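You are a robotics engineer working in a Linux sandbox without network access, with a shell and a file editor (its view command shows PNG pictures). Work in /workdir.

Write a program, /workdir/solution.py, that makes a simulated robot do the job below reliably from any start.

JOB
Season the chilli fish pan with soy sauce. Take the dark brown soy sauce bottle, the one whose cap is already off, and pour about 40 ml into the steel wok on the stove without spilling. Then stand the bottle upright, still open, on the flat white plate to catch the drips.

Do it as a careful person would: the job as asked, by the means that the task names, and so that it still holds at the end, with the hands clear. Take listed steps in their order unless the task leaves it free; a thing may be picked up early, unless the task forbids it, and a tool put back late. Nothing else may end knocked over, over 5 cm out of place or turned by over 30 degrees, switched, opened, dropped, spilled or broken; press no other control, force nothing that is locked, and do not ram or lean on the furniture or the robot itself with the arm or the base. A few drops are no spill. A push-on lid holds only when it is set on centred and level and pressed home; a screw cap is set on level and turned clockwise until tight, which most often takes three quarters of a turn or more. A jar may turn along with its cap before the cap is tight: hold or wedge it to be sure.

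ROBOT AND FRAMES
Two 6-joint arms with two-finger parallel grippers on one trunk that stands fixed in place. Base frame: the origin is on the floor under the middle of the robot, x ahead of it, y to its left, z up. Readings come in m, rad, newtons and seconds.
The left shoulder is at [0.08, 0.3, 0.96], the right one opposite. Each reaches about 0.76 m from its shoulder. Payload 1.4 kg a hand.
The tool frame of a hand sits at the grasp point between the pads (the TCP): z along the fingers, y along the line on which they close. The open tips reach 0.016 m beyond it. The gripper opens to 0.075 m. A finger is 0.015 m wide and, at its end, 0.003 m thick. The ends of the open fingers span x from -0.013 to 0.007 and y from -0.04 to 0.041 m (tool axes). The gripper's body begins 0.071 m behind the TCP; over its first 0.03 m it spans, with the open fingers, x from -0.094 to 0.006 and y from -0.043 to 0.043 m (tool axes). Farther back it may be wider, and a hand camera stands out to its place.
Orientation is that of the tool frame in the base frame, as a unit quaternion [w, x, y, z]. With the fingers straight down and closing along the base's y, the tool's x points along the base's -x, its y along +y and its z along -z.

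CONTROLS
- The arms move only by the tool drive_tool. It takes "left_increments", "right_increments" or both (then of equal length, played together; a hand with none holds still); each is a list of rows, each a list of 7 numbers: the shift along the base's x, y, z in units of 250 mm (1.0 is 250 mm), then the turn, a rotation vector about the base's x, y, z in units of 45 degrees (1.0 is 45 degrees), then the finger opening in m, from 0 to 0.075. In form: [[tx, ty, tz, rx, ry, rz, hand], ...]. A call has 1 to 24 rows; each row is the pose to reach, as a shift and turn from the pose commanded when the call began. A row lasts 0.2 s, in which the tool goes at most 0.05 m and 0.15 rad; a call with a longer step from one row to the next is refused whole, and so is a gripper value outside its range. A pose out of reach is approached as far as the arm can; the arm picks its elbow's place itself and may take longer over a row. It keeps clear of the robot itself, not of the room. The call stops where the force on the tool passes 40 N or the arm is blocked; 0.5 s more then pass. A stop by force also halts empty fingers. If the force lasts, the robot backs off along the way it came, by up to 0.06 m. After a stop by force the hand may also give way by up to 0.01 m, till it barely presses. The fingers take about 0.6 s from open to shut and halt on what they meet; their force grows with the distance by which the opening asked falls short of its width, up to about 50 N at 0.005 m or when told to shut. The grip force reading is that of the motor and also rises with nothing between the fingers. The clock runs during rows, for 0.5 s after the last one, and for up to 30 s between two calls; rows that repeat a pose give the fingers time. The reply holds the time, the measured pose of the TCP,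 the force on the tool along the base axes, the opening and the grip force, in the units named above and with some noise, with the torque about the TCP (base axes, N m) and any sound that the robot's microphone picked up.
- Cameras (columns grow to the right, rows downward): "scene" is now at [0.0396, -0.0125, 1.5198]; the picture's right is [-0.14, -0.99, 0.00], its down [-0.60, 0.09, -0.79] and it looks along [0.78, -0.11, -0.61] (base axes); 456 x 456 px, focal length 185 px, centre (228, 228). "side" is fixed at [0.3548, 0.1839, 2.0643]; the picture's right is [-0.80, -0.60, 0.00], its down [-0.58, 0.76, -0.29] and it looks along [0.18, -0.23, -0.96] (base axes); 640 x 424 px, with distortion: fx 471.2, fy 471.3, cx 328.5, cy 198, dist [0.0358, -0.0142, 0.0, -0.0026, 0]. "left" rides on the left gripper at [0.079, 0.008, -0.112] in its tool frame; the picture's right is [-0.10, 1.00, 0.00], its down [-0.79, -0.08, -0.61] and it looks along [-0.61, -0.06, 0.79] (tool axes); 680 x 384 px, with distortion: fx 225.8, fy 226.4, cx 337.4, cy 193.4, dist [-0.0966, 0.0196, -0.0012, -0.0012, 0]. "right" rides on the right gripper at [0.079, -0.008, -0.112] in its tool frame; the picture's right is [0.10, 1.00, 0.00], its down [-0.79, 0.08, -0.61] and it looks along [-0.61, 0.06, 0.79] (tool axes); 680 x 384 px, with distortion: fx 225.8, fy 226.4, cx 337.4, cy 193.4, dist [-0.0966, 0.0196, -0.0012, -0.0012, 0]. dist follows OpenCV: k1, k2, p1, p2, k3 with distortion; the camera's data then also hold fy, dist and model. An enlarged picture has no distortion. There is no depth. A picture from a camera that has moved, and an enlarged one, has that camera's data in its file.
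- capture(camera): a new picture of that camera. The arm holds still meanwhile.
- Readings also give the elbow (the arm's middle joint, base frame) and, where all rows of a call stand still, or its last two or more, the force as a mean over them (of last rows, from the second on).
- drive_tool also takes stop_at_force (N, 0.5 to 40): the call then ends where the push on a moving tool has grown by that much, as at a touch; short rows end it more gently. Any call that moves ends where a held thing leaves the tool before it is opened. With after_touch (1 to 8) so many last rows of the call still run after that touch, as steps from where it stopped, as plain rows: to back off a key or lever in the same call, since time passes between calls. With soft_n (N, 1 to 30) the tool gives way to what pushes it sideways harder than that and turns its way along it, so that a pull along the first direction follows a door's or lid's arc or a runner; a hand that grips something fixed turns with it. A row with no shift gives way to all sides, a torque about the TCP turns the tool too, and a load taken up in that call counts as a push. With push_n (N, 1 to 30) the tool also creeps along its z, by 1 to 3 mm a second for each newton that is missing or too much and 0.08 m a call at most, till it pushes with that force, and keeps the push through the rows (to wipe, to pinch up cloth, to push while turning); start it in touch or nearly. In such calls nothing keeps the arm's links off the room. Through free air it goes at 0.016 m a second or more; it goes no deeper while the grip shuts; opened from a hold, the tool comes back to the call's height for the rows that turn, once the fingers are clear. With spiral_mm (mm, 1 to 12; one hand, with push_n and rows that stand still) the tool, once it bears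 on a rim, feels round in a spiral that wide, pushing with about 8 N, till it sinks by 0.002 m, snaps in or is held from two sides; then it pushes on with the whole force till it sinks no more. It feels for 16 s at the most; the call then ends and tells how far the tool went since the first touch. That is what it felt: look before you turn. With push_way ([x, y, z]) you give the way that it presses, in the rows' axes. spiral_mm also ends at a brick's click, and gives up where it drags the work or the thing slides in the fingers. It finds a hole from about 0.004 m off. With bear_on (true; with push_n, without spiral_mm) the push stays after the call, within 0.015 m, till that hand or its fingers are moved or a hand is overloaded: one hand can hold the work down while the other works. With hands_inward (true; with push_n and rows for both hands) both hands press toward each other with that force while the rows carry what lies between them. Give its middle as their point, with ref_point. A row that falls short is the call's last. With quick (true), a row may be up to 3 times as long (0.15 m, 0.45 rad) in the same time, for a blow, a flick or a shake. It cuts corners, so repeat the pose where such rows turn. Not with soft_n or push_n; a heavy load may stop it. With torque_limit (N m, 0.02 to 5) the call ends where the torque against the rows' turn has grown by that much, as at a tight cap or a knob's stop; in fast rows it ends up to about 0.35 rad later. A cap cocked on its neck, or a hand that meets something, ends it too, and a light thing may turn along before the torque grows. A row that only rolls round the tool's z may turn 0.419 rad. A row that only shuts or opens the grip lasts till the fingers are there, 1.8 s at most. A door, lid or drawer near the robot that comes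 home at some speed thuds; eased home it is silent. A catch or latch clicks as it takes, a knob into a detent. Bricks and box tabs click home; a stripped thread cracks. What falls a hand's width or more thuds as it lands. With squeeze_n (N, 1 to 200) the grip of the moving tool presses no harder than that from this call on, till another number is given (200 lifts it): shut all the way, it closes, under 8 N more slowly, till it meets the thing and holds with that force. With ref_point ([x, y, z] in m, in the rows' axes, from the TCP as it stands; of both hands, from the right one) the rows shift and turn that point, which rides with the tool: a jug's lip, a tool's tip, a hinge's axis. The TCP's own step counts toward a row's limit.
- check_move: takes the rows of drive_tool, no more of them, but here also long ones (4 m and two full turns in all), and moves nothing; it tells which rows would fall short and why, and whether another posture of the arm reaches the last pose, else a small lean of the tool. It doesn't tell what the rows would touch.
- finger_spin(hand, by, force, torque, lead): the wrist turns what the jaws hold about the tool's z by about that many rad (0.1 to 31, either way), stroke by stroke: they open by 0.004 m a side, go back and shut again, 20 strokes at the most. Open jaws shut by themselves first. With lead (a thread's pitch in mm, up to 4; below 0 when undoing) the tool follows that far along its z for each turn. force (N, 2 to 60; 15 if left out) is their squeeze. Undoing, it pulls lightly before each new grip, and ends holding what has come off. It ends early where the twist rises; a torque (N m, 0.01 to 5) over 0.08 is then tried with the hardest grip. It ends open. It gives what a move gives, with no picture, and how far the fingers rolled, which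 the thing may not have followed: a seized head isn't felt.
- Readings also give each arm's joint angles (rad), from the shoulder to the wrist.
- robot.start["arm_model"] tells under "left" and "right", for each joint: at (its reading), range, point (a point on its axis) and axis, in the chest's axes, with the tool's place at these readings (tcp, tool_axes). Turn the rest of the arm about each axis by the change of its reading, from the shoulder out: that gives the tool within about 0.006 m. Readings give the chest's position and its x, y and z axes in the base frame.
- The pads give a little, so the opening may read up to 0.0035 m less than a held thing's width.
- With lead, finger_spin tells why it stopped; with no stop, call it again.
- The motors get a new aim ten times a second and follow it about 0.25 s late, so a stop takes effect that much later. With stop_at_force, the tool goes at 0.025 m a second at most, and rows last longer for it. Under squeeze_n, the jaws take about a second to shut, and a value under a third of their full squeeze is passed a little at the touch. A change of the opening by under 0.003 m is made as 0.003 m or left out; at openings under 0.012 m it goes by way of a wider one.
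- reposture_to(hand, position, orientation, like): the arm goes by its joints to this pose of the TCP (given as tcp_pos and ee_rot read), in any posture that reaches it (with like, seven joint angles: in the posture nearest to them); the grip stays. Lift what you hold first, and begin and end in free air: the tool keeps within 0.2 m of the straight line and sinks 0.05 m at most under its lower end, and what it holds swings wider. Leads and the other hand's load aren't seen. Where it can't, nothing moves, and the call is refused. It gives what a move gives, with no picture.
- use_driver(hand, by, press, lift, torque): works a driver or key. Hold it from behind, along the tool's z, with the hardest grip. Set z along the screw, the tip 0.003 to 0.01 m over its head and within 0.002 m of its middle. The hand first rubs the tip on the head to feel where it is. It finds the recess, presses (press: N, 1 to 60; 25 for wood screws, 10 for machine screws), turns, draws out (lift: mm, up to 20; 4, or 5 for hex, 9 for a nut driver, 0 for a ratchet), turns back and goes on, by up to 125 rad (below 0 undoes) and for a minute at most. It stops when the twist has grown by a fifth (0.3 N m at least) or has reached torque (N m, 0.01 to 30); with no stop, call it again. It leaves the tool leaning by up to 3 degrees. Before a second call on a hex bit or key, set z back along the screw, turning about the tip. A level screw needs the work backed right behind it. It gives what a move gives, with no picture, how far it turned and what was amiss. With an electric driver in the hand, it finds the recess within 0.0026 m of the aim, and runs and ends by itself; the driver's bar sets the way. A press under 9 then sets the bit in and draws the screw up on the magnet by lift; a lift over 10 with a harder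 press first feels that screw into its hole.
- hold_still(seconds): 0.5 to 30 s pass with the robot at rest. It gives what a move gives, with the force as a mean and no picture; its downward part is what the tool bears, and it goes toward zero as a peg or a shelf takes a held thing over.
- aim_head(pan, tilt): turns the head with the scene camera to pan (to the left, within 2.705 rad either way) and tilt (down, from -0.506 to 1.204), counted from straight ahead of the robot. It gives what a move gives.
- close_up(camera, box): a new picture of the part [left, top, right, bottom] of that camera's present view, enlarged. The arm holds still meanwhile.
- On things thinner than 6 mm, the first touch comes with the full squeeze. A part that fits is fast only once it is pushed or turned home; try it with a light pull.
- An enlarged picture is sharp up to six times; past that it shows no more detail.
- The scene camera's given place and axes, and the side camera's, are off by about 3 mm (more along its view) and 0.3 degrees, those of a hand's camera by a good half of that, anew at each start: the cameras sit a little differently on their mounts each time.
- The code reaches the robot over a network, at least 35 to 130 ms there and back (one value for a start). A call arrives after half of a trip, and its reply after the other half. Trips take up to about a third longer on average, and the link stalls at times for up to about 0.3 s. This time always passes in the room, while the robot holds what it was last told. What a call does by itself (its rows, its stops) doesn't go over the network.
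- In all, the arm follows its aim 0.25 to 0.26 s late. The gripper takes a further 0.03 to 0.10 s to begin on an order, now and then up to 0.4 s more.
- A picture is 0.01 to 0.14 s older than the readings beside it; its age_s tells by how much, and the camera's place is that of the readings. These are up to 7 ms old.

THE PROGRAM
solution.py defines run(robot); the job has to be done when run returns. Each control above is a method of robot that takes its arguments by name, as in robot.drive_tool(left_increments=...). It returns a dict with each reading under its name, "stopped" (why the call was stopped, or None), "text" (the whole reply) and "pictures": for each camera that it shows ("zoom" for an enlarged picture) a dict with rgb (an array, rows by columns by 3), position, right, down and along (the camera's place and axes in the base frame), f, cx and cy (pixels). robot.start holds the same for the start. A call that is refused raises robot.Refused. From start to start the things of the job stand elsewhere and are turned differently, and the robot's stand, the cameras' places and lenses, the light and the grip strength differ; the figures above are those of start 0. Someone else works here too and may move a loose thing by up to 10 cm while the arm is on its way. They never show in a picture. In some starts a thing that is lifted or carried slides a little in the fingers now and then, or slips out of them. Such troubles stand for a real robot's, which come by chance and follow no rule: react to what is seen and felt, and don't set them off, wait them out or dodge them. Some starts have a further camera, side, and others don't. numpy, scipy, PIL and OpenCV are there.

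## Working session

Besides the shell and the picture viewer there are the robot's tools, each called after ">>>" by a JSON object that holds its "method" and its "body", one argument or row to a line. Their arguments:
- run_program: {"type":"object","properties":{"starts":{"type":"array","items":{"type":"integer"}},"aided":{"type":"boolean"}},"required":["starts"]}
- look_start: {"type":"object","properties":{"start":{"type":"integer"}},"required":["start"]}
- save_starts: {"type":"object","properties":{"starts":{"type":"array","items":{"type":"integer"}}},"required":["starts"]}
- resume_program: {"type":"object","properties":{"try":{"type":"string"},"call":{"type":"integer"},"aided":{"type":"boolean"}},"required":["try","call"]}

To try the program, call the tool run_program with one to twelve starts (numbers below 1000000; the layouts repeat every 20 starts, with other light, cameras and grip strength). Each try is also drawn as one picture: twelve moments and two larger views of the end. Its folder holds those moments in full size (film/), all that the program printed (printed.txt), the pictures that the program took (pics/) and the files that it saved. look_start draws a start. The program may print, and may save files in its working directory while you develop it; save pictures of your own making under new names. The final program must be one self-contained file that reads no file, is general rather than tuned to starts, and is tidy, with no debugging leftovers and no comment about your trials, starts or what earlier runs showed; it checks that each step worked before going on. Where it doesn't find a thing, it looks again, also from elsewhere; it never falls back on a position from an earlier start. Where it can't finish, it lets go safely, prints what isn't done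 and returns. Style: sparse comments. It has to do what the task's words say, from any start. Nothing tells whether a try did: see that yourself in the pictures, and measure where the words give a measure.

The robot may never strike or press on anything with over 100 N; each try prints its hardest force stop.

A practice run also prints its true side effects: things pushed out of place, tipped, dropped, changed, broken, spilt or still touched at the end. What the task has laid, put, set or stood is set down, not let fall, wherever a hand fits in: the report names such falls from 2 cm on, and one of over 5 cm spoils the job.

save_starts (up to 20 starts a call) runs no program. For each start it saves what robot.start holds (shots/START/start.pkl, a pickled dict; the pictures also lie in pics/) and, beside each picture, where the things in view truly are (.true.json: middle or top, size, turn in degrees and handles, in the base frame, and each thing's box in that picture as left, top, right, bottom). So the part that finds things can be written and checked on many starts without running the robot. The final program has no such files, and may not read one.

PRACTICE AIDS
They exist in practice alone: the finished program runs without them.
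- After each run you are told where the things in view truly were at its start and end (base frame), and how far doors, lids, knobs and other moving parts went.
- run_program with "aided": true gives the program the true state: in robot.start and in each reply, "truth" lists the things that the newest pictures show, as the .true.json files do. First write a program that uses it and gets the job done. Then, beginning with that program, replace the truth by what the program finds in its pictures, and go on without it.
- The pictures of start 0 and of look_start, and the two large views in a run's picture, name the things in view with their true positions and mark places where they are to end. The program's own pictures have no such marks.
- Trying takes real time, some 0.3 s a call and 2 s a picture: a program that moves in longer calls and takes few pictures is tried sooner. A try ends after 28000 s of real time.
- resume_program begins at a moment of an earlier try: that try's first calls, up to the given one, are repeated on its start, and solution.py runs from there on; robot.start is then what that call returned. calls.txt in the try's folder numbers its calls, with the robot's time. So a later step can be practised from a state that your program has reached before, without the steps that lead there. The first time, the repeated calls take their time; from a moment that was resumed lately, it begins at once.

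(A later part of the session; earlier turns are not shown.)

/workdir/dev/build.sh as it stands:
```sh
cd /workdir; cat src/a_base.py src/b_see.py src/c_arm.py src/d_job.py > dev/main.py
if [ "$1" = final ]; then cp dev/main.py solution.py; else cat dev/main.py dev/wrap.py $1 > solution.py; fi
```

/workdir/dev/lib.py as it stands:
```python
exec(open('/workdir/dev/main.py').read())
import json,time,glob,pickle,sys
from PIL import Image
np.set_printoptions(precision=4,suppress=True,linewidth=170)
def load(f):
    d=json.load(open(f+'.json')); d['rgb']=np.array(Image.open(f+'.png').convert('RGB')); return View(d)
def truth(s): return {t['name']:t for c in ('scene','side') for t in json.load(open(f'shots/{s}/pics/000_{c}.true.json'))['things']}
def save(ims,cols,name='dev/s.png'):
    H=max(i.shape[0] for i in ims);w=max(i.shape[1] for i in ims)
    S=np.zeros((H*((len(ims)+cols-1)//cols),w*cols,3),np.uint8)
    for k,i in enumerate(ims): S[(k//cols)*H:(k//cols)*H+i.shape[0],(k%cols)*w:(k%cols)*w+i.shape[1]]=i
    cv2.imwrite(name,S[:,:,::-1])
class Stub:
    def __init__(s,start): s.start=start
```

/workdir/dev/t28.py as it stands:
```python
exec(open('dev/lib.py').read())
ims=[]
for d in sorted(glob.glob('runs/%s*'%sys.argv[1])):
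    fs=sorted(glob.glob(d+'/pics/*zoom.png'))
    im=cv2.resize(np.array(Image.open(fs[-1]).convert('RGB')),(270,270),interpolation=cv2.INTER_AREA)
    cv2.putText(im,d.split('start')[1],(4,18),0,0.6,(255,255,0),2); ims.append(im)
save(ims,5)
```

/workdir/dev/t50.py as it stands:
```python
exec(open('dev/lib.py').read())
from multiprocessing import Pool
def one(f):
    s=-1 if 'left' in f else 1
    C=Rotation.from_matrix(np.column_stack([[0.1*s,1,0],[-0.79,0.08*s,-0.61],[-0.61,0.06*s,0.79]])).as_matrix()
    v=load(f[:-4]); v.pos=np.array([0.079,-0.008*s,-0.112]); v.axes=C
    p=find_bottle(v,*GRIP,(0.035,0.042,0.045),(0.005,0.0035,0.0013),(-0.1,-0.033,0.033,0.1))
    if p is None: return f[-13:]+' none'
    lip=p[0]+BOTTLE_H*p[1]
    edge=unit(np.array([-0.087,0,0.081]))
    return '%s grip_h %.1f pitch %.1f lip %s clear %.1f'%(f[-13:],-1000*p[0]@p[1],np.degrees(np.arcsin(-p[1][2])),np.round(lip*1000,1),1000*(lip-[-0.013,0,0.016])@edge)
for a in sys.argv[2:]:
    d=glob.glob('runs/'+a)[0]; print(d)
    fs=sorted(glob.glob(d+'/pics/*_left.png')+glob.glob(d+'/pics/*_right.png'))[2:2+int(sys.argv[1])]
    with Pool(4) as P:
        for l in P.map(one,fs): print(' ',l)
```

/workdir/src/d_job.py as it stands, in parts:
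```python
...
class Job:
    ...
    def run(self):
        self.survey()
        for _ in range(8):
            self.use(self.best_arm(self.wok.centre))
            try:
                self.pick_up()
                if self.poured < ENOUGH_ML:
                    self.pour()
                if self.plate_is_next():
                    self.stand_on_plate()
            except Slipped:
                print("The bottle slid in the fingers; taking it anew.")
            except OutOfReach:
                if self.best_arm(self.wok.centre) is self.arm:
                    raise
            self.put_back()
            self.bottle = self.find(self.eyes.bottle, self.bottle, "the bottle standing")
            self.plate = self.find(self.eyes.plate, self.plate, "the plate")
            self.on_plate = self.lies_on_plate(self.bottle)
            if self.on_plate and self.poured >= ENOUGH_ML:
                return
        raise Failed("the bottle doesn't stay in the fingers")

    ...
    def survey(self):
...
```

>>> {"method": "run_program", "body": {
  "starts": [160,161,162,163,164,165,166,167,168,169]
}}

```text
start 160: the program ran to its end; ended at 176 s after 204 calls; force stops 0; side effects: none; picture: runs/034_start160/film.png
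truly, at the start (base frame, m): soy sauce bottle middle [0.402, 0.114, 0.994], turned -46.0 degrees; steel kadai middle [0.722, -0.11, 1.076], turned -89.0 degrees; serving plate middle [0.65, 0.15, 0.92], turned -90.0 degrees; back left burner knob middle [0.572, -0.255, 0.954], turned to 0.0 degrees (shut 0.0, open 170.0); back right burner knob middle [0.572, -0.388, 0.954], turned to 0.0 degrees (shut 0.0, open 170.0); front left burner knob middle [0.572, -0.122, 0.954], turned to 0.0 degrees (shut 0.0, open 170.0); bottle cap middle [0.55, 0.45, 0.918], turned -90.0 degrees; front right burner knob middle [0.572, -0.521, 0.954], turned to 0.0 degrees (shut 0.0, open 170.0); igniter button middle [0.59, -0.057, 0.951], slid to -0.0 (shut 0.0, open 0.006); top drawer unit drawer middle [0.612, 0.385, 0.779], slid to 0.0 (shut 0.0, open 0.475); pan support middle [0.717, -0.425, 1.012], turned -41.0 degrees; small burner head middle [0.717, -0.425, 1.008], turned -40.0 degrees; steel skimmer middle [0.658, -0.165, 1.103], turned -142.0 degrees; tablespoon middle [0.53, 0.65, 0.919], turned -90.0 degrees; pan support middle [0.722, -0.11, 1.012], turned -43.0 degrees; second drawer unit drawer middle [0.612, 0.385, 0.635], slid to 0.0 (shut 0.0, open 0.475)
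truly, at the end (base frame, m): soy sauce bottle middle [0.649, 0.146, 1.0], turned -24.0 degrees; steel kadai middle [0.722, -0.11, 1.076], turned -89.0 degrees; serving plate middle [0.65, 0.15, 0.92], turned -90.0 degrees; back left burner knob middle [0.572, -0.255, 0.954], turned to 0.0 degrees (shut 0.0, open 170.0); back right burner knob middle [0.572, -0.388, 0.954], turned to 0.0 degrees (shut 0.0, open 170.0); front left burner knob middle [0.572, -0.122, 0.954], turned to 0.0 degrees (shut 0.0, open 170.0); steel skimmer middle [0.658, -0.165, 1.103], turned -142.0 degrees; front right burner knob middle [0.572, -0.521, 0.954], turned to 0.0 degrees (shut 0.0, open 170.0); igniter button middle [0.59, -0.057, 0.951], slid to -0.0 (shut 0.0, open 0.006)
truly, parts that move: back left burner knob turns from 0 (shut) to 170 (open) degrees: 0 at the start, 0 to 0 on the way, 0 at the end; back right burner knob turns from 0 (shut) to 170 (open) degrees: 0 at the start, 0 to 0 on the way, 0 at the end; front left burner knob turns from 0 (shut) to 170 (open) degrees: 0 at the start, 0 to 0 on the way, 0 at the end; front right burner knob turns from 0 (shut) to 170 (open) degrees: 0 at the start, 0 to 0 on the way, 0 at the end; igniter button slides from 0 (shut) to 6 (open) mm: -0 at the start, -0 to -0 on the way, -0 at the end; top drawer unit drawer slides from 0 (shut) to 475 (open) mm: 0 at the start, 0 to 0 on the way, 0 at the end; second drawer unit drawer slides from 0 (shut) to 475 (open) mm: 0 at the start, 0 to 0 on the way, 0 at the end
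Poured 42 of 121 ml.
Done: the bottle stands open on the plate.

start 161: the program ran to its end; ended at 124 s after 148 calls; force stops 0; side effects: none; picture: runs/034_start161/film.png
truly, at the start (base frame, m): soy sauce bottle middle [0.424, 0.162, 0.994], turned 2.0 degrees; steel kadai middle [0.672, -0.06, 1.076], turned -89.0 degrees; serving plate middle [0.584, 0.268, 0.92], turned 168.0 degrees; back right burner knob middle [0.522, -0.338, 0.954], turned to 0.0 degrees (shut 0.0, open 170.0); back left burner knob middle [0.522, -0.205, 0.954], turned to 0.0 degrees (shut 0.0, open 170.0); front right burner knob middle [0.522, -0.471, 0.954], turned to 0.0 degrees (shut 0.0, open 170.0); bottle cap middle [0.5, 0.5, 0.918], turned -90.0 degrees; front left burner knob middle [0.522, -0.072, 0.954], turned to 0.0 degrees (shut 0.0, open 170.0); tablespoon middle [0.48, 0.7, 0.919], turned -90.0 degrees; igniter button middle [0.54, -0.007, 0.951], slid to -0.0 (shut 0.0, open 0.006); pan support middle [0.667, -0.375, 1.012], turned -41.0 degrees; small burner head middle [0.667, -0.375, 1.008], turned -40.0 degrees; top drawer unit drawer middle [0.562, 0.435, 0.779], slid to 0.0 (shut 0.0, open 0.475); steel skimmer middle [0.608, -0.115, 1.103], turned -142.0 degrees
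truly, at the end (base frame, m): soy sauce bottle middle [0.582, 0.267, 1.0], turned 15.0 degrees; steel kadai middle [0.672, -0.06, 1.076], turned -89.0 degrees; serving plate middle [0.584, 0.268, 0.92], turned 168.0 degrees; back right burner knob middle [0.522, -0.338, 0.954], turned to 0.0 degrees (shut 0.0, open 170.0); back left burner knob middle [0.522, -0.205, 0.954], turned to 0.0 degrees (shut 0.0, open 170.0); front right burner knob middle [0.522, -0.471, 0.954], turned to 0.0 degrees (shut 0.0, open 170.0); front left burner knob middle [0.522, -0.072, 0.954], turned to 0.0 degrees (shut 0.0, open 170.0); igniter button middle [0.54, -0.007, 0.951], slid to -0.0 (shut 0.0, open 0.006); bottle cap middle [0.5, 0.5, 0.918], turned -90.0 degrees; pan support middle [0.667, -0.375, 1.012], turned -41.0 degrees; small burner head middle [0.667, -0.375, 1.008], turned -40.0 degrees; steel skimmer middle [0.608, -0.115, 1.103], turned -142.0 degrees
truly, parts that move: back right burner knob turns from 0 (shut) to 170 (open) degrees: 0 at the start, 0 to 0 on the way, 0 at the end; back left burner knob turns from 0 (shut) to 170 (open) degrees: 0 at the start, 0 to 0 on the way, 0 at the end; front right burner knob turns from 0 (shut) to 170 (open) degrees: 0 at the start, 0 to 0 on the way, 0 at the end; front left burner knob turns from 0 (shut) to 170 (open) degrees: 0 at the start, 0 to 0 on the way, 0 at the end; igniter button slides from 0 (shut) to 6 (open) mm: -0 at the start, -0 to -0 on the way, -0 at the end; top drawer unit drawer slides from 0 (shut) to 475 (open) mm: 0 at the start, 0 to 0 on the way, 0 at the end
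Poured 42 of 90 ml.
Done: the bottle stands open on the plate.

start 162: the program ran to its end; ended at 125 s after 153 calls; force stops 0; side effects: none; picture: runs/034_start162/film.png
truly, at the start (base frame, m): soy sauce bottle middle [0.406, 0.158, 0.994], turned 43.0 degrees; steel kadai middle [0.672, -0.16, 1.076], turned -89.0 degrees; serving plate middle [0.58, 0.139, 0.92], turned -171.0 degrees; back left burner knob middle [0.522, -0.305, 0.954], turned to 0.0 degrees (shut 0.0, open 170.0); front left burner knob middle [0.522, -0.172, 0.954], turned to 0.0 degrees (shut 0.0, open 170.0); back right burner knob middle [0.522, -0.438, 0.954], turned to 0.0 degrees (shut 0.0, open 170.0); tablespoon middle [0.48, 0.6, 0.919], turned -90.0 degrees; bottle cap middle [0.5, 0.4, 0.918], turned -90.0 degrees; igniter button middle [0.54, -0.107, 0.951], slid to -0.0 (shut 0.0, open 0.006); front right burner knob middle [0.522, -0.571, 0.954], turned to 0.0 degrees (shut 0.0, open 170.0); steel skimmer middle [0.608, -0.215, 1.103], turned -142.0 degrees; pan support middle [0.672, -0.16, 1.012], turned -43.0 degrees; large burner head middle [0.672, -0.16, 1.008], turned -15.0 degrees; pan support middle [0.667, -0.475, 1.012], turned -41.0 degrees; small burner head middle [0.667, -0.475, 1.008], turned -40.0 degrees; top drawer unit drawer middle [0.562, 0.335, 0.779], slid to 0.0 (shut 0.0, open 0.475)
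truly, at the end (base frame, m): soy sauce bottle middle [0.583, 0.139, 1.0], turned 30.0 degrees; steel kadai middle [0.672, -0.16, 1.076], turned -89.0 degrees; serving plate middle [0.58, 0.139, 0.92], turned -171.0 degrees; tablespoon middle [0.48, 0.6, 0.919], turned -90.0 degrees; bottle cap middle [0.5, 0.4, 0.918], turned -90.0 degrees; front left burner knob middle [0.522, -0.172, 0.954], turned to 0.0 degrees (shut 0.0, open 170.0); igniter button middle [0.54, -0.107, 0.951], slid to -0.0 (shut 0.0, open 0.006); back left burner knob middle [0.522, -0.305, 0.954], turned to 0.0 degrees (shut 0.0, open 170.0); steel skimmer middle [0.608, -0.215, 1.103], turned -142.0 degrees; top drawer unit drawer middle [0.562, 0.335, 0.779], slid to 0.0 (shut 0.0, open 0.475)
truly, parts that move: back left burner knob turns from 0 (shut) to 170 (open) degrees: 0 at the start, 0 to 0 on the way, 0 at the end; front left burner knob turns from 0 (shut) to 170 (open) degrees: 0 at the start, 0 to 0 on the way, 0 at the end; back right burner knob turns from 0 (shut) to 170 (open) degrees: 0 at the start, 0 to 0 on the way, 0 at the end; igniter button slides from 0 (shut) to 6 (open) mm: -0 at the start, -0 to -0 on the way, -0 at the end; front right burner knob turns from 0 (shut) to 170 (open) degrees: 0 at the start, 0 to 0 on the way, 0 at the end; top drawer unit drawer slides from 0 (shut) to 475 (open) mm: 0 at the start, 0 to 0 on the way, 0 at the end; second drawer unit drawer slides from 0 (shut) to 475 (open) mm: 0 at the start, 0 to 0 on the way, 0 at the end
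Poured 40 of 107 ml.
Done: the bottle stands open on the plate.

start 163: the program ran to its end; ended at 141 s after 161 calls; force stops 0; side effects: none; picture: runs/034_start163/film.png
truly, at the start (base frame, m): soy sauce bottle middle [0.386, 0.211, 0.994], turned 86.0 degrees; steel kadai middle [0.672, -0.06, 1.076], turned -89.0 degrees; serving plate middle [0.6, 0.2, 0.92], turned -90.0 degrees; back right burner knob middle [0.522, -0.338, 0.954], turned to 0.0 degrees (shut 0.0, open 170.0); back left burner knob middle [0.522, -0.205, 0.954], turned to 0.0 degrees (shut 0.0, open 170.0); front right burner knob middle [0.522, -0.471, 0.954], turned to 0.0 degrees (shut 0.0, open 170.0); bottle cap middle [0.5, 0.5, 0.918], turned -90.0 degrees; front left burner knob middle [0.522, -0.072, 0.954], turned to 0.0 degrees (shut 0.0, open 170.0); tablespoon middle [0.48, 0.7, 0.919], turned -90.0 degrees; igniter button middle [0.54, -0.007, 0.951], slid to -0.0 (shut 0.0, open 0.006); pan support middle [0.667, -0.375, 1.012], turned -41.0 degrees; small burner head middle [0.667, -0.375, 1.008], turned -40.0 degrees; top drawer unit drawer middle [0.562, 0.435, 0.779], slid to 0.0 (shut 0.0, open 0.475); steel skimmer middle [0.608, -0.115, 1.103], turned -142.0 degrees
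truly, at the end (base frame, m): soy sauce bottle middle [0.601, 0.197, 1.0], turned 90.0 degrees; steel kadai middle [0.672, -0.06, 1.076], turned -89.0 degrees; serving plate middle [0.6, 0.2, 0.92], turned -90.0 degrees; back right burner knob middle [0.522, -0.338, 0.954], turned to 0.0 degrees (shut 0.0, open 170.0); back left burner knob middle [0.522, -0.205, 0.954], turned to 0.0 degrees (shut 0.0, open 170.0); front right burner knob middle [0.522, -0.471, 0.954], turned to 0.0 degrees (shut 0.0, open 170.0); front left burner knob middle [0.522, -0.072, 0.954], turned to 0.0 degrees (shut 0.0, open 170.0); igniter button middle [0.54, -0.007, 0.951], slid to -0.0 (shut 0.0, open 0.006); pan support middle [0.667, -0.375, 1.012], turned -41.0 degrees; small burner head middle [0.667, -0.375, 1.008], turned -40.0 degrees; bottle cap middle [0.5, 0.5, 0.918], turned -90.0 degrees; steel skimmer middle [0.608, -0.115, 1.103], turned -142.0 degrees
truly, parts that move: back right burner knob turns from 0 (shut) to 170 (open) degrees: 0 at the start, 0 to 0 on the way, 0 at the end; back left burner knob turns from 0 (shut) to 170 (open) degrees: 0 at the start, 0 to 0 on the way, 0 at the end; front right burner knob turns from 0 (shut) to 170 (open) degrees: 0 at the start, 0 to 0 on the way, 0 at the end; front left burner knob turns from 0 (shut) to 170 (open) degrees: 0 at the start, 0 to 0 on the way, 0 at the end; igniter button slides from 0 (shut) to 6 (open) mm: -0 at the start, -0 to -0 on the way, -0 at the end; top drawer unit drawer slides from 0 (shut) to 475 (open) mm: 0 at the start, 0 to 0 on the way, 0 at the end
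Poured 39 of 120 ml.
Done: the bottle stands open on the plate.

start 164: the program ran to its end; ended at 130 s after 165 calls; force stops 0; side effects: none; picture: runs/034_start164/film.png
truly, at the start (base frame, m): soy sauce bottle middle [0.391, 0.153, 0.994], turned -79.0 degrees; steel kadai middle [0.672, -0.06, 1.076], turned -89.0 degrees; serving plate middle [0.584, 0.255, 0.92], turned 74.0 degrees; back right burner knob middle [0.522, -0.338, 0.954], turned to 0.0 degrees (shut 0.0, open 170.0); back left burner knob middle [0.522, -0.205, 0.954], turned to 0.0 degrees (shut 0.0, open 170.0); front right burner knob middle [0.522, -0.471, 0.954], turned to 0.0 degrees (shut 0.0, open 170.0); bottle cap middle [0.5, 0.5, 0.918], turned -90.0 degrees; front left burner knob middle [0.522, -0.072, 0.954], turned to 0.0 degrees (shut 0.0, open 170.0); tablespoon middle [0.48, 0.7, 0.919], turned -90.0 degrees; igniter button middle [0.54, -0.007, 0.951], slid to -0.0 (shut 0.0, open 0.006); pan support middle [0.667, -0.375, 1.012], turned -41.0 degrees; small burner head middle [0.667, -0.375, 1.008], turned -40.0 degrees; top drawer unit drawer middle [0.562, 0.435, 0.779], slid to 0.0 (shut 0.0, open 0.475); steel skimmer middle [0.608, -0.115, 1.103], turned -142.0 degrees
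truly, at the end (base frame, m): soy sauce bottle middle [0.581, 0.253, 1.0], turned -60.0 degrees; steel kadai middle [0.672, -0.06, 1.076], turned -89.0 degrees; serving plate middle [0.584, 0.255, 0.92], turned 74.0 degrees; back right burner knob middle [0.522, -0.338, 0.954], turned to 0.0 degrees (shut 0.0, open 170.0); back left burner knob middle [0.522, -0.205, 0.954], turned to 0.0 degrees (shut 0.0, open 170.0); front right burner knob middle [0.522, -0.471, 0.954], turned to 0.0 degrees (shut 0.0, open 170.0); front left burner knob middle [0.522, -0.072, 0.954], turned to 0.0 degrees (shut 0.0, open 170.0); igniter button middle [0.54, -0.007, 0.951], slid to -0.0 (shut 0.0, open 0.006); bottle cap middle [0.5, 0.5, 0.918], turned -90.0 degrees; pan support middle [0.667, -0.375, 1.012], turned -41.0 degrees; small burner head middle [0.667, -0.375, 1.008], turned -40.0 degrees; steel skimmer middle [0.608, -0.115, 1.103], turned -142.0 degrees
truly, parts that move: back right burner knob turns from 0 (shut) to 170 (open) degrees: 0 at the start, 0 to 0 on the way, 0 at the end; back left burner knob turns from 0 (shut) to 170 (open) degrees: 0 at the start, 0 to 0 on the way, 0 at the end; front right burner knob turns from 0 (shut) to 170 (open) degrees: 0 at the start, 0 to 0 on the way, 0 at the end; front left burner knob turns from 0 (shut) to 170 (open) degrees: 0 at the start, 0 to 0 on the way, 0 at the end; igniter button slides from 0 (shut) to 6 (open) mm: -0 at the start, -0 to -0 on the way, -0 at the end; top drawer unit drawer slides from 0 (shut) to 475 (open) mm: 0 at the start, 0 to 0 on the way, 0 at the end
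Poured 43 of 124 ml.
Done: the bottle stands open on the plate.

start 165: the program ran to its end; ended at 143 s after 160 calls; force stops 0; side effects: none; picture: runs/034_start165/film.png
truly, at the start (base frame, m): soy sauce bottle middle [0.374, 0.179, 0.994], turned -33.0 degrees; steel kadai middle [0.672, -0.06, 1.076], turned -89.0 degrees; serving plate middle [0.586, 0.213, 0.92], turned 95.0 degrees; back right burner knob middle [0.522, -0.338, 0.954], turned to 0.0 degrees (shut 0.0, open 170.0); back left burner knob middle [0.522, -0.205, 0.954], turned to 0.0 degrees (shut 0.0, open 170.0); front right burner knob middle [0.522, -0.471, 0.954], turned to 0.0 degrees (shut 0.0, open 170.0); bottle cap middle [0.5, 0.5, 0.918], turned -90.0 degrees; front left burner knob middle [0.522, -0.072, 0.954], turned to 0.0 degrees (shut 0.0, open 170.0); tablespoon middle [0.48, 0.7, 0.919], turned -90.0 degrees; igniter button middle [0.54, -0.007, 0.951], slid to -0.0 (shut 0.0, open 0.006); pan support middle [0.667, -0.375, 1.012], turned -41.0 degrees; small burner head middle [0.667, -0.375, 1.008], turned -40.0 degrees; top drawer unit drawer middle [0.562, 0.435, 0.779], slid to 0.0 (shut 0.0, open 0.475); steel skimmer middle [0.608, -0.115, 1.103], turned -142.0 degrees
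truly, at the end (base frame, m): soy sauce bottle middle [0.589, 0.212, 1.0], turned -22.0 degrees; steel kadai middle [0.672, -0.06, 1.076], turned -89.0 degrees; serving plate middle [0.586, 0.213, 0.92], turned 95.0 degrees; back right burner knob middle [0.522, -0.338, 0.954], turned to 0.0 degrees (shut 0.0, open 170.0); back left burner knob middle [0.522, -0.205, 0.954], turned to 0.0 degrees (shut 0.0, open 170.0); front right burner knob middle [0.522, -0.471, 0.954], turned to 0.0 degrees (shut 0.0, open 170.0); front left burner knob middle [0.522, -0.072, 0.954], turned to 0.0 degrees (shut 0.0, open 170.0); igniter button middle [0.54, -0.007, 0.951], slid to -0.0 (shut 0.0, open 0.006); pan support middle [0.667, -0.375, 1.012], turned -41.0 degrees; small burner head middle [0.667, -0.375, 1.008], turned -40.0 degrees; steel skimmer middle [0.608, -0.115, 1.103], turned -142.0 degrees
truly, parts that move: back right burner knob turns from 0 (shut) to 170 (open) degrees: 0 at the start, 0 to 0 on the way, 0 at the end; back left burner knob turns from 0 (shut) to 170 (open) degrees: 0 at the start, 0 to 0 on the way, 0 at the end; front right burner knob turns from 0 (shut) to 170 (open) degrees: 0 at the start, 0 to 0 on the way, 0 at the end; front left burner knob turns from 0 (shut) to 170 (open) degrees: 0 at the start, 0 to 0 on the way, 0 at the end; igniter button slides from 0 (shut) to 6 (open) mm: -0 at the start, -0 to -0 on the way, -0 at the end; top drawer unit drawer slides from 0 (shut) to 475 (open) mm: 0 at the start, 0 to 0 on the way, 0 at the end
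Poured 42 of 88 ml.
Done: the bottle stands open on the plate.

start 166: the program ran to its end; ended at 131 s after 158 calls; force stops 0; side effects: none; picture: runs/034_start166/film.png
truly, at the start (base frame, m): soy sauce bottle middle [0.502, -0.093, 0.994], turned -111.0 degrees; steel kadai middle [0.433, -0.518, 1.076], turned -134.0 degrees; serving plate middle [0.551, -0.26, 0.92], turned -45.0 degrees; igniter button middle [0.377, -0.387, 0.951], slid to -0.0 (shut 0.0, open 0.006); front left burner knob middle [0.318, -0.42, 0.954], turned to 0.0 degrees (shut 0.0, open 170.0); steel skimmer middle [0.348, -0.511, 1.103], turned 173.0 degrees; large burner head middle [0.433, -0.518, 1.008], turned -60.0 degrees; pan support middle [0.433, -0.518, 1.012], turned -88.0 degrees; back left burner knob middle [0.224, -0.514, 0.954], turned to 0.0 degrees (shut 0.0, open 170.0); chopped garlic bowl middle [0.672, -0.396, 0.929], turned -135.0 degrees; back right burner knob middle [0.13, -0.608, 0.954], turned to 0.0 degrees (shut 0.0, open 170.0); salt pot lid middle [0.806, -0.361, 0.984], turned -135.0 degrees; gas stove middle [0.42, -0.719, 0.958], turned -135.0 degrees; salt pot middle [0.806, -0.361, 0.941], turned -127.0 degrees; bottle cap middle [0.707, 0.0, 0.918], turned -135.0 degrees
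truly, at the end (base frame, m): soy sauce bottle middle [0.554, -0.257, 1.0], turned -142.0 degrees; steel kadai middle [0.433, -0.518, 1.076], turned -134.0 degrees; serving plate middle [0.551, -0.26, 0.92], turned -45.0 degrees; front left burner knob middle [0.318, -0.42, 0.954], turned to 0.0 degrees (shut 0.0, open 170.0); steel skimmer middle [0.348, -0.511, 1.103], turned 173.0 degrees; back left burner knob middle [0.224, -0.514, 0.954], turned to 0.0 degrees (shut 0.0, open 170.0); back right burner knob middle [0.13, -0.608, 0.954], turned to 0.0 degrees (shut 0.0, open 170.0)
truly, parts that move: igniter button slides from 0 (shut) to 6 (open) mm: -0 at the start, -0 to -0 on the way, -0 at the end; front left burner knob turns from 0 (shut) to 170 (open) degrees: 0 at the start, 0 to 0 on the way, 0 at the end; back left burner knob turns from 0 (shut) to 170 (open) degrees: 0 at the start, 0 to 0 on the way, 0 at the end; back right burner knob turns from 0 (shut) to 170 (open) degrees: 0 at the start, 0 to 0 on the way, 0 at the end; top drawer unit drawer slides from 0 (shut) to 475 (open) mm: 0 at the start, 0 to 0 on the way, 0 at the end; second drawer unit drawer slides from 0 (shut) to 475 (open) mm: 0 at the start, 0 to 0 on the way, 0 at the end
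Poured 40 of 124 ml.
Done: the bottle stands open on the plate.

start 167: the program ran to its end; ended at 338 s after 335 calls; force stops 0; side effects: none; picture: runs/034_start167/film.png
truly, at the start (base frame, m): soy sauce bottle middle [0.562, -0.039, 0.994], turned 101.0 degrees; steel kadai middle [0.468, -0.482, 1.076], turned -134.0 degrees; serving plate middle [0.624, -0.214, 0.92], turned 140.0 degrees; front left burner knob middle [0.354, -0.385, 0.954], turned to 0.0 degrees (shut 0.0, open 170.0); igniter button middle [0.413, -0.352, 0.951], slid to -0.0 (shut 0.0, open 0.006); back left burner knob middle [0.259, -0.479, 0.954], turned to 0.0 degrees (shut 0.0, open 170.0); steel skimmer middle [0.383, -0.476, 1.103], turned 173.0 degrees; large burner head middle [0.468, -0.482, 1.008], turned -60.0 degrees; pan support middle [0.468, -0.482, 1.012], turned -88.0 degrees; back right burner knob middle [0.165, -0.573, 0.954], turned to 0.0 degrees (shut 0.0, open 170.0); small burner head middle [0.242, -0.702, 1.008], turned -85.0 degrees; pan support middle [0.242, -0.702, 1.012], turned -86.0 degrees; gas stove middle [0.455, -0.683, 0.958], turned -135.0 degrees; chopped garlic bowl middle [0.707, -0.361, 0.929], turned -135.0 degrees; front right burner knob middle [0.071, -0.667, 0.954], turned to 0.0 degrees (shut 0.0, open 170.0)
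truly, at the end (base frame, m): soy sauce bottle middle [0.629, -0.214, 1.0], turned 75.0 degrees; steel kadai middle [0.468, -0.482, 1.076], turned -134.0 degrees; serving plate middle [0.624, -0.214, 0.92], turned 140.0 degrees; front left burner knob middle [0.354, -0.385, 0.954], turned to 0.0 degrees (shut 0.0, open 170.0); steel skimmer middle [0.383, -0.476, 1.103], turned 173.0 degrees; back left burner knob middle [0.259, -0.479, 0.954], turned to 0.0 degrees (shut 0.0, open 170.0); pan support middle [0.468, -0.482, 1.012], turned -88.0 degrees; back right burner knob middle [0.165, -0.573, 0.954], turned to 0.0 degrees (shut 0.0, open 170.0)
truly, parts that move: front left burner knob turns from 0 (shut) to 170 (open) degrees: 0 at the start, 0 to 0 on the way, 0 at the end; igniter button slides from 0 (shut) to 6 (open) mm: -0 at the start, -0 to -0 on the way, -0 at the end; back left burner knob turns from 0 (shut) to 170 (open) degrees: 0 at the start, 0 to 0 on the way, 0 at the end; back right burner knob turns from 0 (shut) to 170 (open) degrees: 0 at the start, 0 to 0 on the way, 0 at the end; front right burner knob turns from 0 (shut) to 170 (open) degrees: 0 at the start, 0 to 0 on the way, 0 at the end; top drawer unit drawer slides from 0 (shut) to 475 (open) mm: 0 at the start, 0 to 0 on the way, 0 at the end; second drawer unit drawer slides from 0 (shut) to 475 (open) mm: 0 at the start, 0 to 0 on the way, 0 at the end
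The bottle slid in the fingers; taking it anew.
The bottle slid in the fingers; taking it anew.
The bottle slid in the fingers; taking it anew.
The bottle slid in the fingers; taking it anew.
The bottle slid in the fingers; taking it anew.
Poured 39 of 94 ml.
Done: the bottle stands open on the plate.

start 168: the program ran to its end; ended at 130 s after 160 calls; force stops 0; side effects: none; picture: runs/034_start168/film.png
truly, at the start (base frame, m): soy sauce bottle middle [0.351, 0.2, 0.994], turned -4.0 degrees; steel kadai middle [0.672, -0.11, 1.076], turned -89.0 degrees; serving plate middle [0.59, 0.175, 0.92], turned -180.0 degrees; back left burner knob middle [0.522, -0.255, 0.954], turned to 0.0 degrees (shut 0.0, open 170.0); back right burner knob middle [0.522, -0.388, 0.954], turned to 0.0 degrees (shut 0.0, open 170.0); bottle cap middle [0.5, 0.45, 0.918], turned -90.0 degrees; front left burner knob middle [0.522, -0.122, 0.954], turned to 0.0 degrees (shut 0.0, open 170.0); tablespoon middle [0.48, 0.65, 0.919], turned -90.0 degrees; front right burner knob middle [0.522, -0.521, 0.954], turned to 0.0 degrees (shut 0.0, open 170.0); igniter button middle [0.54, -0.057, 0.951], slid to -0.0 (shut 0.0, open 0.006); pan support middle [0.667, -0.425, 1.012], turned -41.0 degrees; small burner head middle [0.667, -0.425, 1.008], turned -40.0 degrees; steel skimmer middle [0.608, -0.165, 1.103], turned -142.0 degrees; top drawer unit drawer middle [0.562, 0.385, 0.779], slid to 0.0 (shut 0.0, open 0.475); pan support middle [0.672, -0.11, 1.012], turned -43.0 degrees; large burner head middle [0.672, -0.11, 1.008], turned -15.0 degrees
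truly, at the end (base frame, m): soy sauce bottle middle [0.592, 0.178, 1.0], turned 3.0 degrees; steel kadai middle [0.672, -0.11, 1.076], turned -89.0 degrees; serving plate middle [0.59, 0.175, 0.92], turned -179.0 degrees; back left burner knob middle [0.522, -0.255, 0.954], turned to 0.0 degrees (shut 0.0, open 170.0); back right burner knob middle [0.522, -0.388, 0.954], turned to 0.0 degrees (shut 0.0, open 170.0); front left burner knob middle [0.522, -0.122, 0.954], turned to 0.0 degrees (shut 0.0, open 170.0); front right burner knob middle [0.522, -0.521, 0.954], turned to 0.0 degrees (shut 0.0, open 170.0); igniter button middle [0.54, -0.057, 0.951], slid to -0.0 (shut 0.0, open 0.006); bottle cap middle [0.5, 0.45, 0.918], turned -90.0 degrees; pan support middle [0.667, -0.425, 1.012], turned -41.0 degrees; small burner head middle [0.667, -0.425, 1.008], turned -40.0 degrees; steel skimmer middle [0.608, -0.165, 1.103], turned -142.0 degrees; pan support middle [0.672, -0.11, 1.012], turned -43.0 degrees; large burner head middle [0.672, -0.11, 1.008], turned -15.0 degrees
truly, parts that move: back left burner knob turns from 0 (shut) to 170 (open) degrees: 0 at the start, 0 to 0 on the way, 0 at the end; back right burner knob turns from 0 (shut) to 170 (open) degrees: 0 at the start, 0 to 0 on the way, 0 at the end; front left burner knob turns from 0 (shut) to 170 (open) degrees: 0 at the start, 0 to 0 on the way, 0 at the end; front right burner knob turns from 0 (shut) to 170 (open) degrees: 0 at the start, 0 to 0 on the way, 0 at the end; igniter button slides from 0 (shut) to 6 (open) mm: -0 at the start, -0 to -0 on the way, -0 at the end; top drawer unit drawer slides from 0 (shut) to 475 (open) mm: 0 at the start, 0 to 0 on the way, 0 at the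 end
Poured 39 of 121 ml.
Done: the bottle stands open on the plate.

start 169: the program ran to its end; ended at 139 s after 162 calls; force stops 0; side effects: none; picture: runs/034_start169/film.png
truly, at the start (base frame, m): soy sauce bottle middle [0.411, 0.205, 0.994], turned -75.0 degrees; steel kadai middle [0.672, -0.01, 1.076], turned -89.0 degrees; serving plate middle [0.584, 0.276, 0.92], turned 14.0 degrees; back right burner knob middle [0.522, -0.288, 0.954], turned to 0.0 degrees (shut 0.0, open 170.0); front right burner knob middle [0.522, -0.421, 0.954], turned to 0.0 degrees (shut 0.0, open 170.0); back left burner knob middle [0.522, -0.155, 0.954], turned to 0.0 degrees (shut 0.0, open 170.0); bottle cap middle [0.5, 0.55, 0.918], turned -90.0 degrees; front left burner knob middle [0.522, -0.022, 0.954], turned to 0.0 degrees (shut 0.0, open 170.0); tablespoon middle [0.48, 0.75, 0.919], turned -90.0 degrees; pan support middle [0.667, -0.325, 1.012], turned -41.0 degrees; small burner head middle [0.667, -0.325, 1.008], turned -40.0 degrees; top drawer unit drawer middle [0.562, 0.485, 0.779], slid to 0.0 (shut 0.0, open 0.475); igniter button middle [0.54, 0.043, 0.951], slid to -0.0 (shut 0.0, open 0.006); steel skimmer middle [0.608, -0.065, 1.103], turned -142.0 degrees
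truly, at the end (base frame, m): soy sauce bottle middle [0.587, 0.274, 1.0], turned -74.0 degrees; steel kadai middle [0.672, -0.01, 1.076], turned -89.0 degrees; serving plate middle [0.584, 0.276, 0.92], turned 14.0 degrees; back right burner knob middle [0.522, -0.288, 0.954], turned to 0.0 degrees (shut 0.0, open 170.0); front right burner knob middle [0.522, -0.421, 0.954], turned to 0.0 degrees (shut 0.0, open 170.0); back left burner knob middle [0.522, -0.155, 0.954], turned to 0.0 degrees (shut 0.0, open 170.0); front left burner knob middle [0.522, -0.022, 0.954], turned to 0.0 degrees (shut 0.0, open 170.0); pan support middle [0.667, -0.325, 1.012], turned -41.0 degrees; small burner head middle [0.667, -0.325, 1.008], turned -40.0 degrees; igniter button middle [0.54, 0.043, 0.951], slid to -0.0 (shut 0.0, open 0.006); bottle cap middle [0.5, 0.55, 0.918], turned -90.0 degrees; steel skimmer middle [0.608, -0.065, 1.103], turned -142.0 degrees
truly, parts that move: back right burner knob turns from 0 (shut) to 170 (open) degrees: 0 at the start, 0 to 0 on the way, 0 at the end; front right burner knob turns from 0 (shut) to 170 (open) degrees: 0 at the start, 0 to 0 on the way, 0 at the end; back left burner knob turns from 0 (shut) to 170 (open) degrees: 0 at the start, 0 to 0 on the way, 0 at the end; front left burner knob turns from 0 (shut) to 170 (open) degrees: 0 at the start, 0 to 0 on the way, 0 at the end; top drawer unit drawer slides from 0 (shut) to 475 (open) mm: 0 at the start, 0 to 0 on the way, 0 at the end; igniter button slides from 0 (shut) to 6 (open) mm: -0 at the start, -0 to -0 on the way, -0 at the end
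Poured 41 of 102 ml.
Done: the bottle stands open on the plate.
```

```bash
cd /workdir && python dev/t50.py 62 034_start167 2>/dev/null | sed 's/_right.png//; s/grip_h //; s/pitch //' ; awk '{printf "%s:%s:%s ", $1,$2,substr($4,1,2)}' runs/034_start167/calls.txt | cut -c1-2600; python dev/t28.py 034
```

```text
runs/034_start167
  019 none
  021 82.3 22.3 lip [-93.4  -0.4   2. ] clear 49.3
  023 78.3 20.8 lip [-82.   -0.1 -36.5] clear 14.7
  026 78.2 20.8 lip [-81.8  -0.8 -37.6] clear 13.8
  028 78.1 21.0 lip [-81.8  -0.2 -37.8] clear 13.7
  034 78.1 22.6 lip [-79.6   1.3 -42.7] clear 8.8
  037 78.1 22.6 lip [-79.6   1.2 -42.7] clear 8.7
  041 78.0 23.0 lip [-79.4   1.5 -43.3] clear 8.2
  046 78.0 22.9 lip [-79.5   1.6 -43.2] clear 8.3
  050 78.0 22.9 lip [-79.5   1.7 -43.2] clear 8.3
  055 78.0 22.8 lip [-79.5   1.5 -42.9] clear 8.5
  059 78.0 22.8 lip [-79.5   1.5 -43. ] clear 8.5
  065 77.2 22.5 lip [-79.3   1.5 -45.8] clear 6.4
  071 77.4 22.2 lip [-79.4   1.1 -45.2] clear 6.9
  075 76.5 24.7 lip [-77.    1.4 -51.6] clear 0.8
  076 76.4 24.9 lip [-77.    1.3 -51.8] clear 0.6
  102 none
  105 81.8 21.6 lip [-94.2   1.9   3.6] clear 51.0
  107 80.4 20.6 lip [-79.7   1.7 -36.8] clear 12.8
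  109 80.2 20.8 lip [-79.7  -1.2 -37.4] clear 12.5
  125 none
  127 84.3 21.8 lip [-91.3  -0.3   2.8] clear 48.3
  129 75.8 21.0 lip [-84.4   1.6 -37.3] clear 15.9
  131 75.5 21.0 lip [-84.5  -0.8 -38.1] clear 15.5
  134 none
  154 none
  156 84.0 21.9 lip [-92.   -0.7   3.7] clear 49.4
  158 76.9 21.1 lip [-83.5   1.3 -36.5] clear 15.8
  161 77.6 20.6 lip [-83.   -1.4 -36.1] clear 15.7
  163 none
  182 none
  184 81.5 22.1 lip [-94.    1.1   1.5] clear 49.4
  187 81.6 20.6 lip [-78.7   1.3 -36.2] clear 12.5
  189 81.1 20.7 lip [-79.1  -1.6 -36.4] clear 12.7
  191 81.0 20.9 lip [-79.   -1.1 -36.8] clear 12.4
  199 80.6 24.2 lip [-75.1  -0.8 -46.2] clear 3.1
  201 80.6 24.3 lip [-75.   -0.9 -46.3] clear 2.9
  205 81.4 23.0 lip [-71.9  -0.  -52.2] clear -3.4
  206 81.4 23.0 lip [-71.9  -0.1 -52.2] clear -3.4
  229 none
  231 82.0 21.5 lip [-93.9  -0.    3.8] clear 50.9
  233 81.3 20.3 lip [-80.    1.3 -33.7] clear 15.2
  235 80.9 20.4 lip [-80.   -2.2 -34.6] clear 14.5
  238 80.7 21.1 lip [-79.9  -1.5 -35.5] clear 13.8
  246 81.1 20.0 lip [-80.1  -1.9 -33.9] clear 15.1
  248 81.1 20.0 lip [-80.1  -1.9 -33.9] clear 15.1
  252 81.1 20.1 lip [-80.1  -1.9 -34. ] clear 15.0
  256 81.0 20.2 lip [-80.   -1.8 -34.3] clear 14.8
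  260 81.1 20.2 lip [-80.   -1.7 -34.2] clear 14.9
  265 81.0 20.2 lip [-80.1  -1.7 -34.2] clear 14.9
  269 81.0 20.2 lip [-80.1  -1.6 -34.2] clear 14.9
  274 81.0 20.3 lip [-80.   -1.7 -34.2] clear 14.8
  278 81.0 20.3 lip [-80.   -1.6 -34.4] clear 14.7
  281 81.0 20.3 lip [-80.   -1.6 -34.2] clear 14.8
  285 80.9 20.8 lip [-79.9  -1.2 -35. ] clear 14.2
  289 80.8 21.0 lip [-79.8  -1.3 -35.5] clear 13.8
  293 81.1 20.2 lip [-80.   -1.6 -34.1] clear 14.9
  296 81.0 20.3 lip [-80.   -1.5 -34.3] clear 14.8
  300 81.1 20.2 lip [-80.   -1.5 -34.2] clear 14.8
  303 81.1 20.1 lip [-80.   -1.6 -34. ] clear 15.0
  306 81.1 20.3 lip [-80.   -1.5 -34.3] clear 14.8
  309 81.1 20.3 lip [-80.   -1.5 -34.3] clear 14.7
1:0.1:ca 2:0.4:cl 3:0.7:ca 4:0.9:cl 5:1.1:ca 6:1.3:cl 7:1.4:cl 8:3.8:dr 9:7.2:dr 10:7.3:cl 11:7.4:cl 12:10.5:dr 13:10.6:cl 14:12.0:dr 15:12.1:cl 16:14.1:dr 17:14.2:ca 18:16.0:dr 19:16.1:ca 20:17.4:dr 21:17.4:ca 22:19.2:dr 23:19.3:ca 24:22.2:dr 25:22.2:ca 26:28.1:dr 27:30.7:dr 28:32.1:ho 29:32.1:cl 30:32.3:ca 31:33.7:ho 32:33.8:ca 33:33.9:cl 34:34.9:dr 35:36.2:ho 36:36.3:ca 37:36.4:cl 38:38.0:dr 39:39.8:ho 40:39.9:ca 41:40.0:cl 42:41.0:dr 43:42.8:ho 44:42.9:ca 45:43.0:cl 46:43.8:dr 47:45.6:ho 48:45.7:ca 49:45.8:cl 50:46.6:dr 51:48.4:ho 52:48.5:ca 53:48.6:cl 54:49.6:dr 55:50.6:dr 56:51.9:ho 57:52.0:ca 58:53.0:dr 59:55.2:dr 60:57.8:ho 61:57.9:cl 62:58.0:ca 63:63.7:dr 64:66.3:dr 65:66.3:ca 66:66.5:ca 67:70.5:dr 68:71.3:dr 69:72.1:dr 70:72.9:dr 71:73.7:dr 72:74.5:dr 73:75.3:dr 74:76.1:dr 75:76.9:dr 76:77.7:dr 77:79.5:dr 78:81.3:dr 79:83.1:dr 80:85.7:dr 81:85.8:cl 82:86.1:cl 83:88.8:dr 84:88.8:cl 85:90.1:dr 86:90.2:cl 87:92.4:dr 88:92.5:ca 89:94.0:dr 90:94.0:ca 91:95.3:dr 92:95.4:ca 93:97.2:dr 94:97.3:ca 95:100.3:dr 96:102.5:dr 97:104.3:dr 98:105.1:dr 99:107.7:dr 100:107.8:cl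 101:108.2:cl 102:110.8:dr 103:110.9:cl 104:112.1:dr 105:112.2:cl 106:114.3:dr 107:114.3:ca 108:115.8:dr 109:115.8:ca 110:117.1:dr 111:117.2:ca 112:119.0:dr 113:119.1:ca 114:121.9:dr 115:122.0:ca 116:123.3:dr 117:124.1:dr 118:125.0:dr 119:125.7:dr 120:126.5:dr 121:127.3:dr 122:130.2:dr 123:132.0:dr 124:133.2:dr 125:135.9:dr 126:136.0:cl 127:136.3:cl 128:139.2:dr 129:139.3:cl 130:140.5:dr 131:140.6:cl 132:142.6:dr 133:142.7:ca 134:144.1:dr 135:144.2:ca 136:145.4:dr 137:145.5:ca 138:147.3:dr 139:147.4:ca 140:150.2:dr 141:150.3:ca 142:151.8:dr 143:152.8:dr 144:153.6:dr 145:154.4:dr 146:155.2:dr 147:157.6:dr 148:159.4:dr 149:160.6:dr 150:163.4:dr 151:163.5:cl 152:163.9:cl 153:166.8:dr 154:166.9:cl 155:168.3:dr 156:168.4:cl 157:170.4:dr 158:170.5:ca 159:172.0:dr 160:172.1:ca 161:173.4:dr 162:173.5:ca 163:175.3:dr 164:175.4:ca 165:178.2:dr 166:178.3:ca 167:184.1:dr 168:186.5:dr 169:187.9:ho 170:189.3:dr 171:190.7:ho 172:190.8:cl 173:190.9:ca 174:191.0:cl 175:191.2:ca 176:196.8:dr 177:199.2:dr 178:199.3:ca 179:199.4:ca 180:203.6:dr 181:204.4:dr 182:205.3:dr 183:206.1:dr 184:206.9:dr 185:207.7:dr 186:208.5:dr 187:209.3:dr 188:210.1:dr 189:211.9:dr 190:213.7:dr 191:215.6:dr 192:218.6:dr 193:218.7:cl 194:219.0:cl 195:221.9:dr 196:221.9:cl 197:223.2:dr 198:223.2:cl 199:225.3:dr 200:225.4:ca 201:226.8:dr 202:226.9:ca 203:228.1:dr 204:228.2:ca 205:230.0:dr 206:230.1:ca 207:233.1:dr 208:233.2:ca 209:239.0:dr 210:241.3:dr 211:242.7:ho 212:244.1:dr 213:245.5:ho 214:245.7:cl 215:245.8:ca 216:247.2:ho 217:2
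```

View /workdir/dev/s.png

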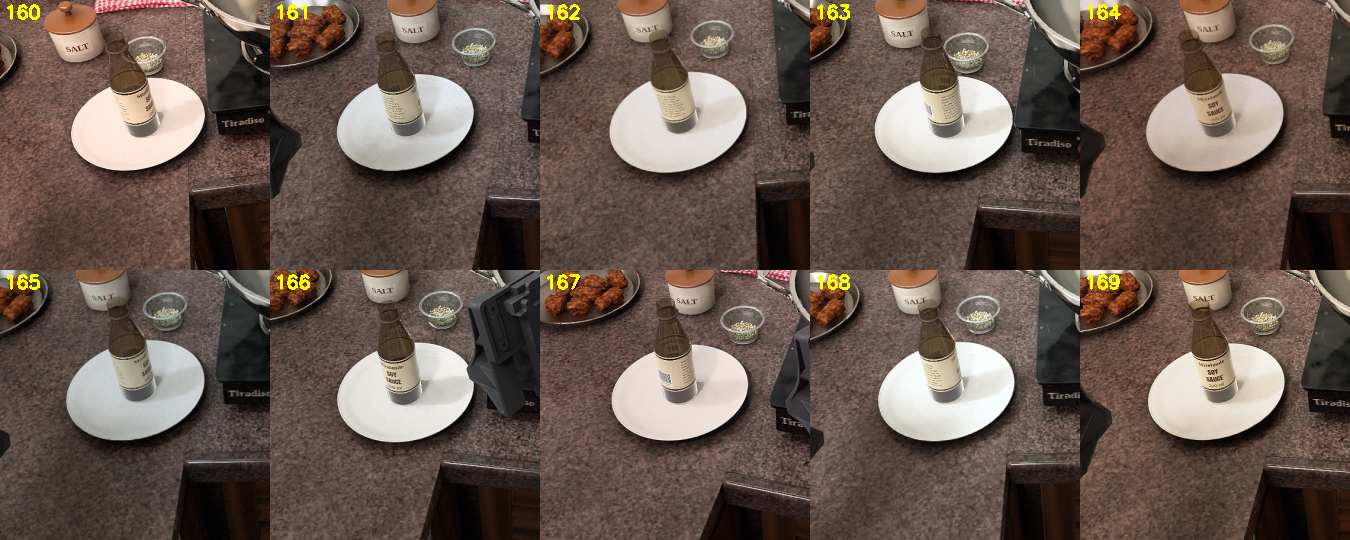

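```bash
cd /workdir && python - <<'E'
p='src/d_job.py'; s=open(p).read()
old='''        self.survey()
        for _ in range(8):
'''
assert old in s
open(p,'w').write(s.replace(old,old.replace('range(8)','range(16)')))
E
sh dev/build.sh final; diff solution.py dev/solution_v23.py; cp solution.py dev/solution_v24.py; md5sum solution.py
```

```text
772c772
<         for _ in range(16):
---
>         for _ in range(8):
5eb65450eca2107c12ff32ea832b443a  solution.py
```

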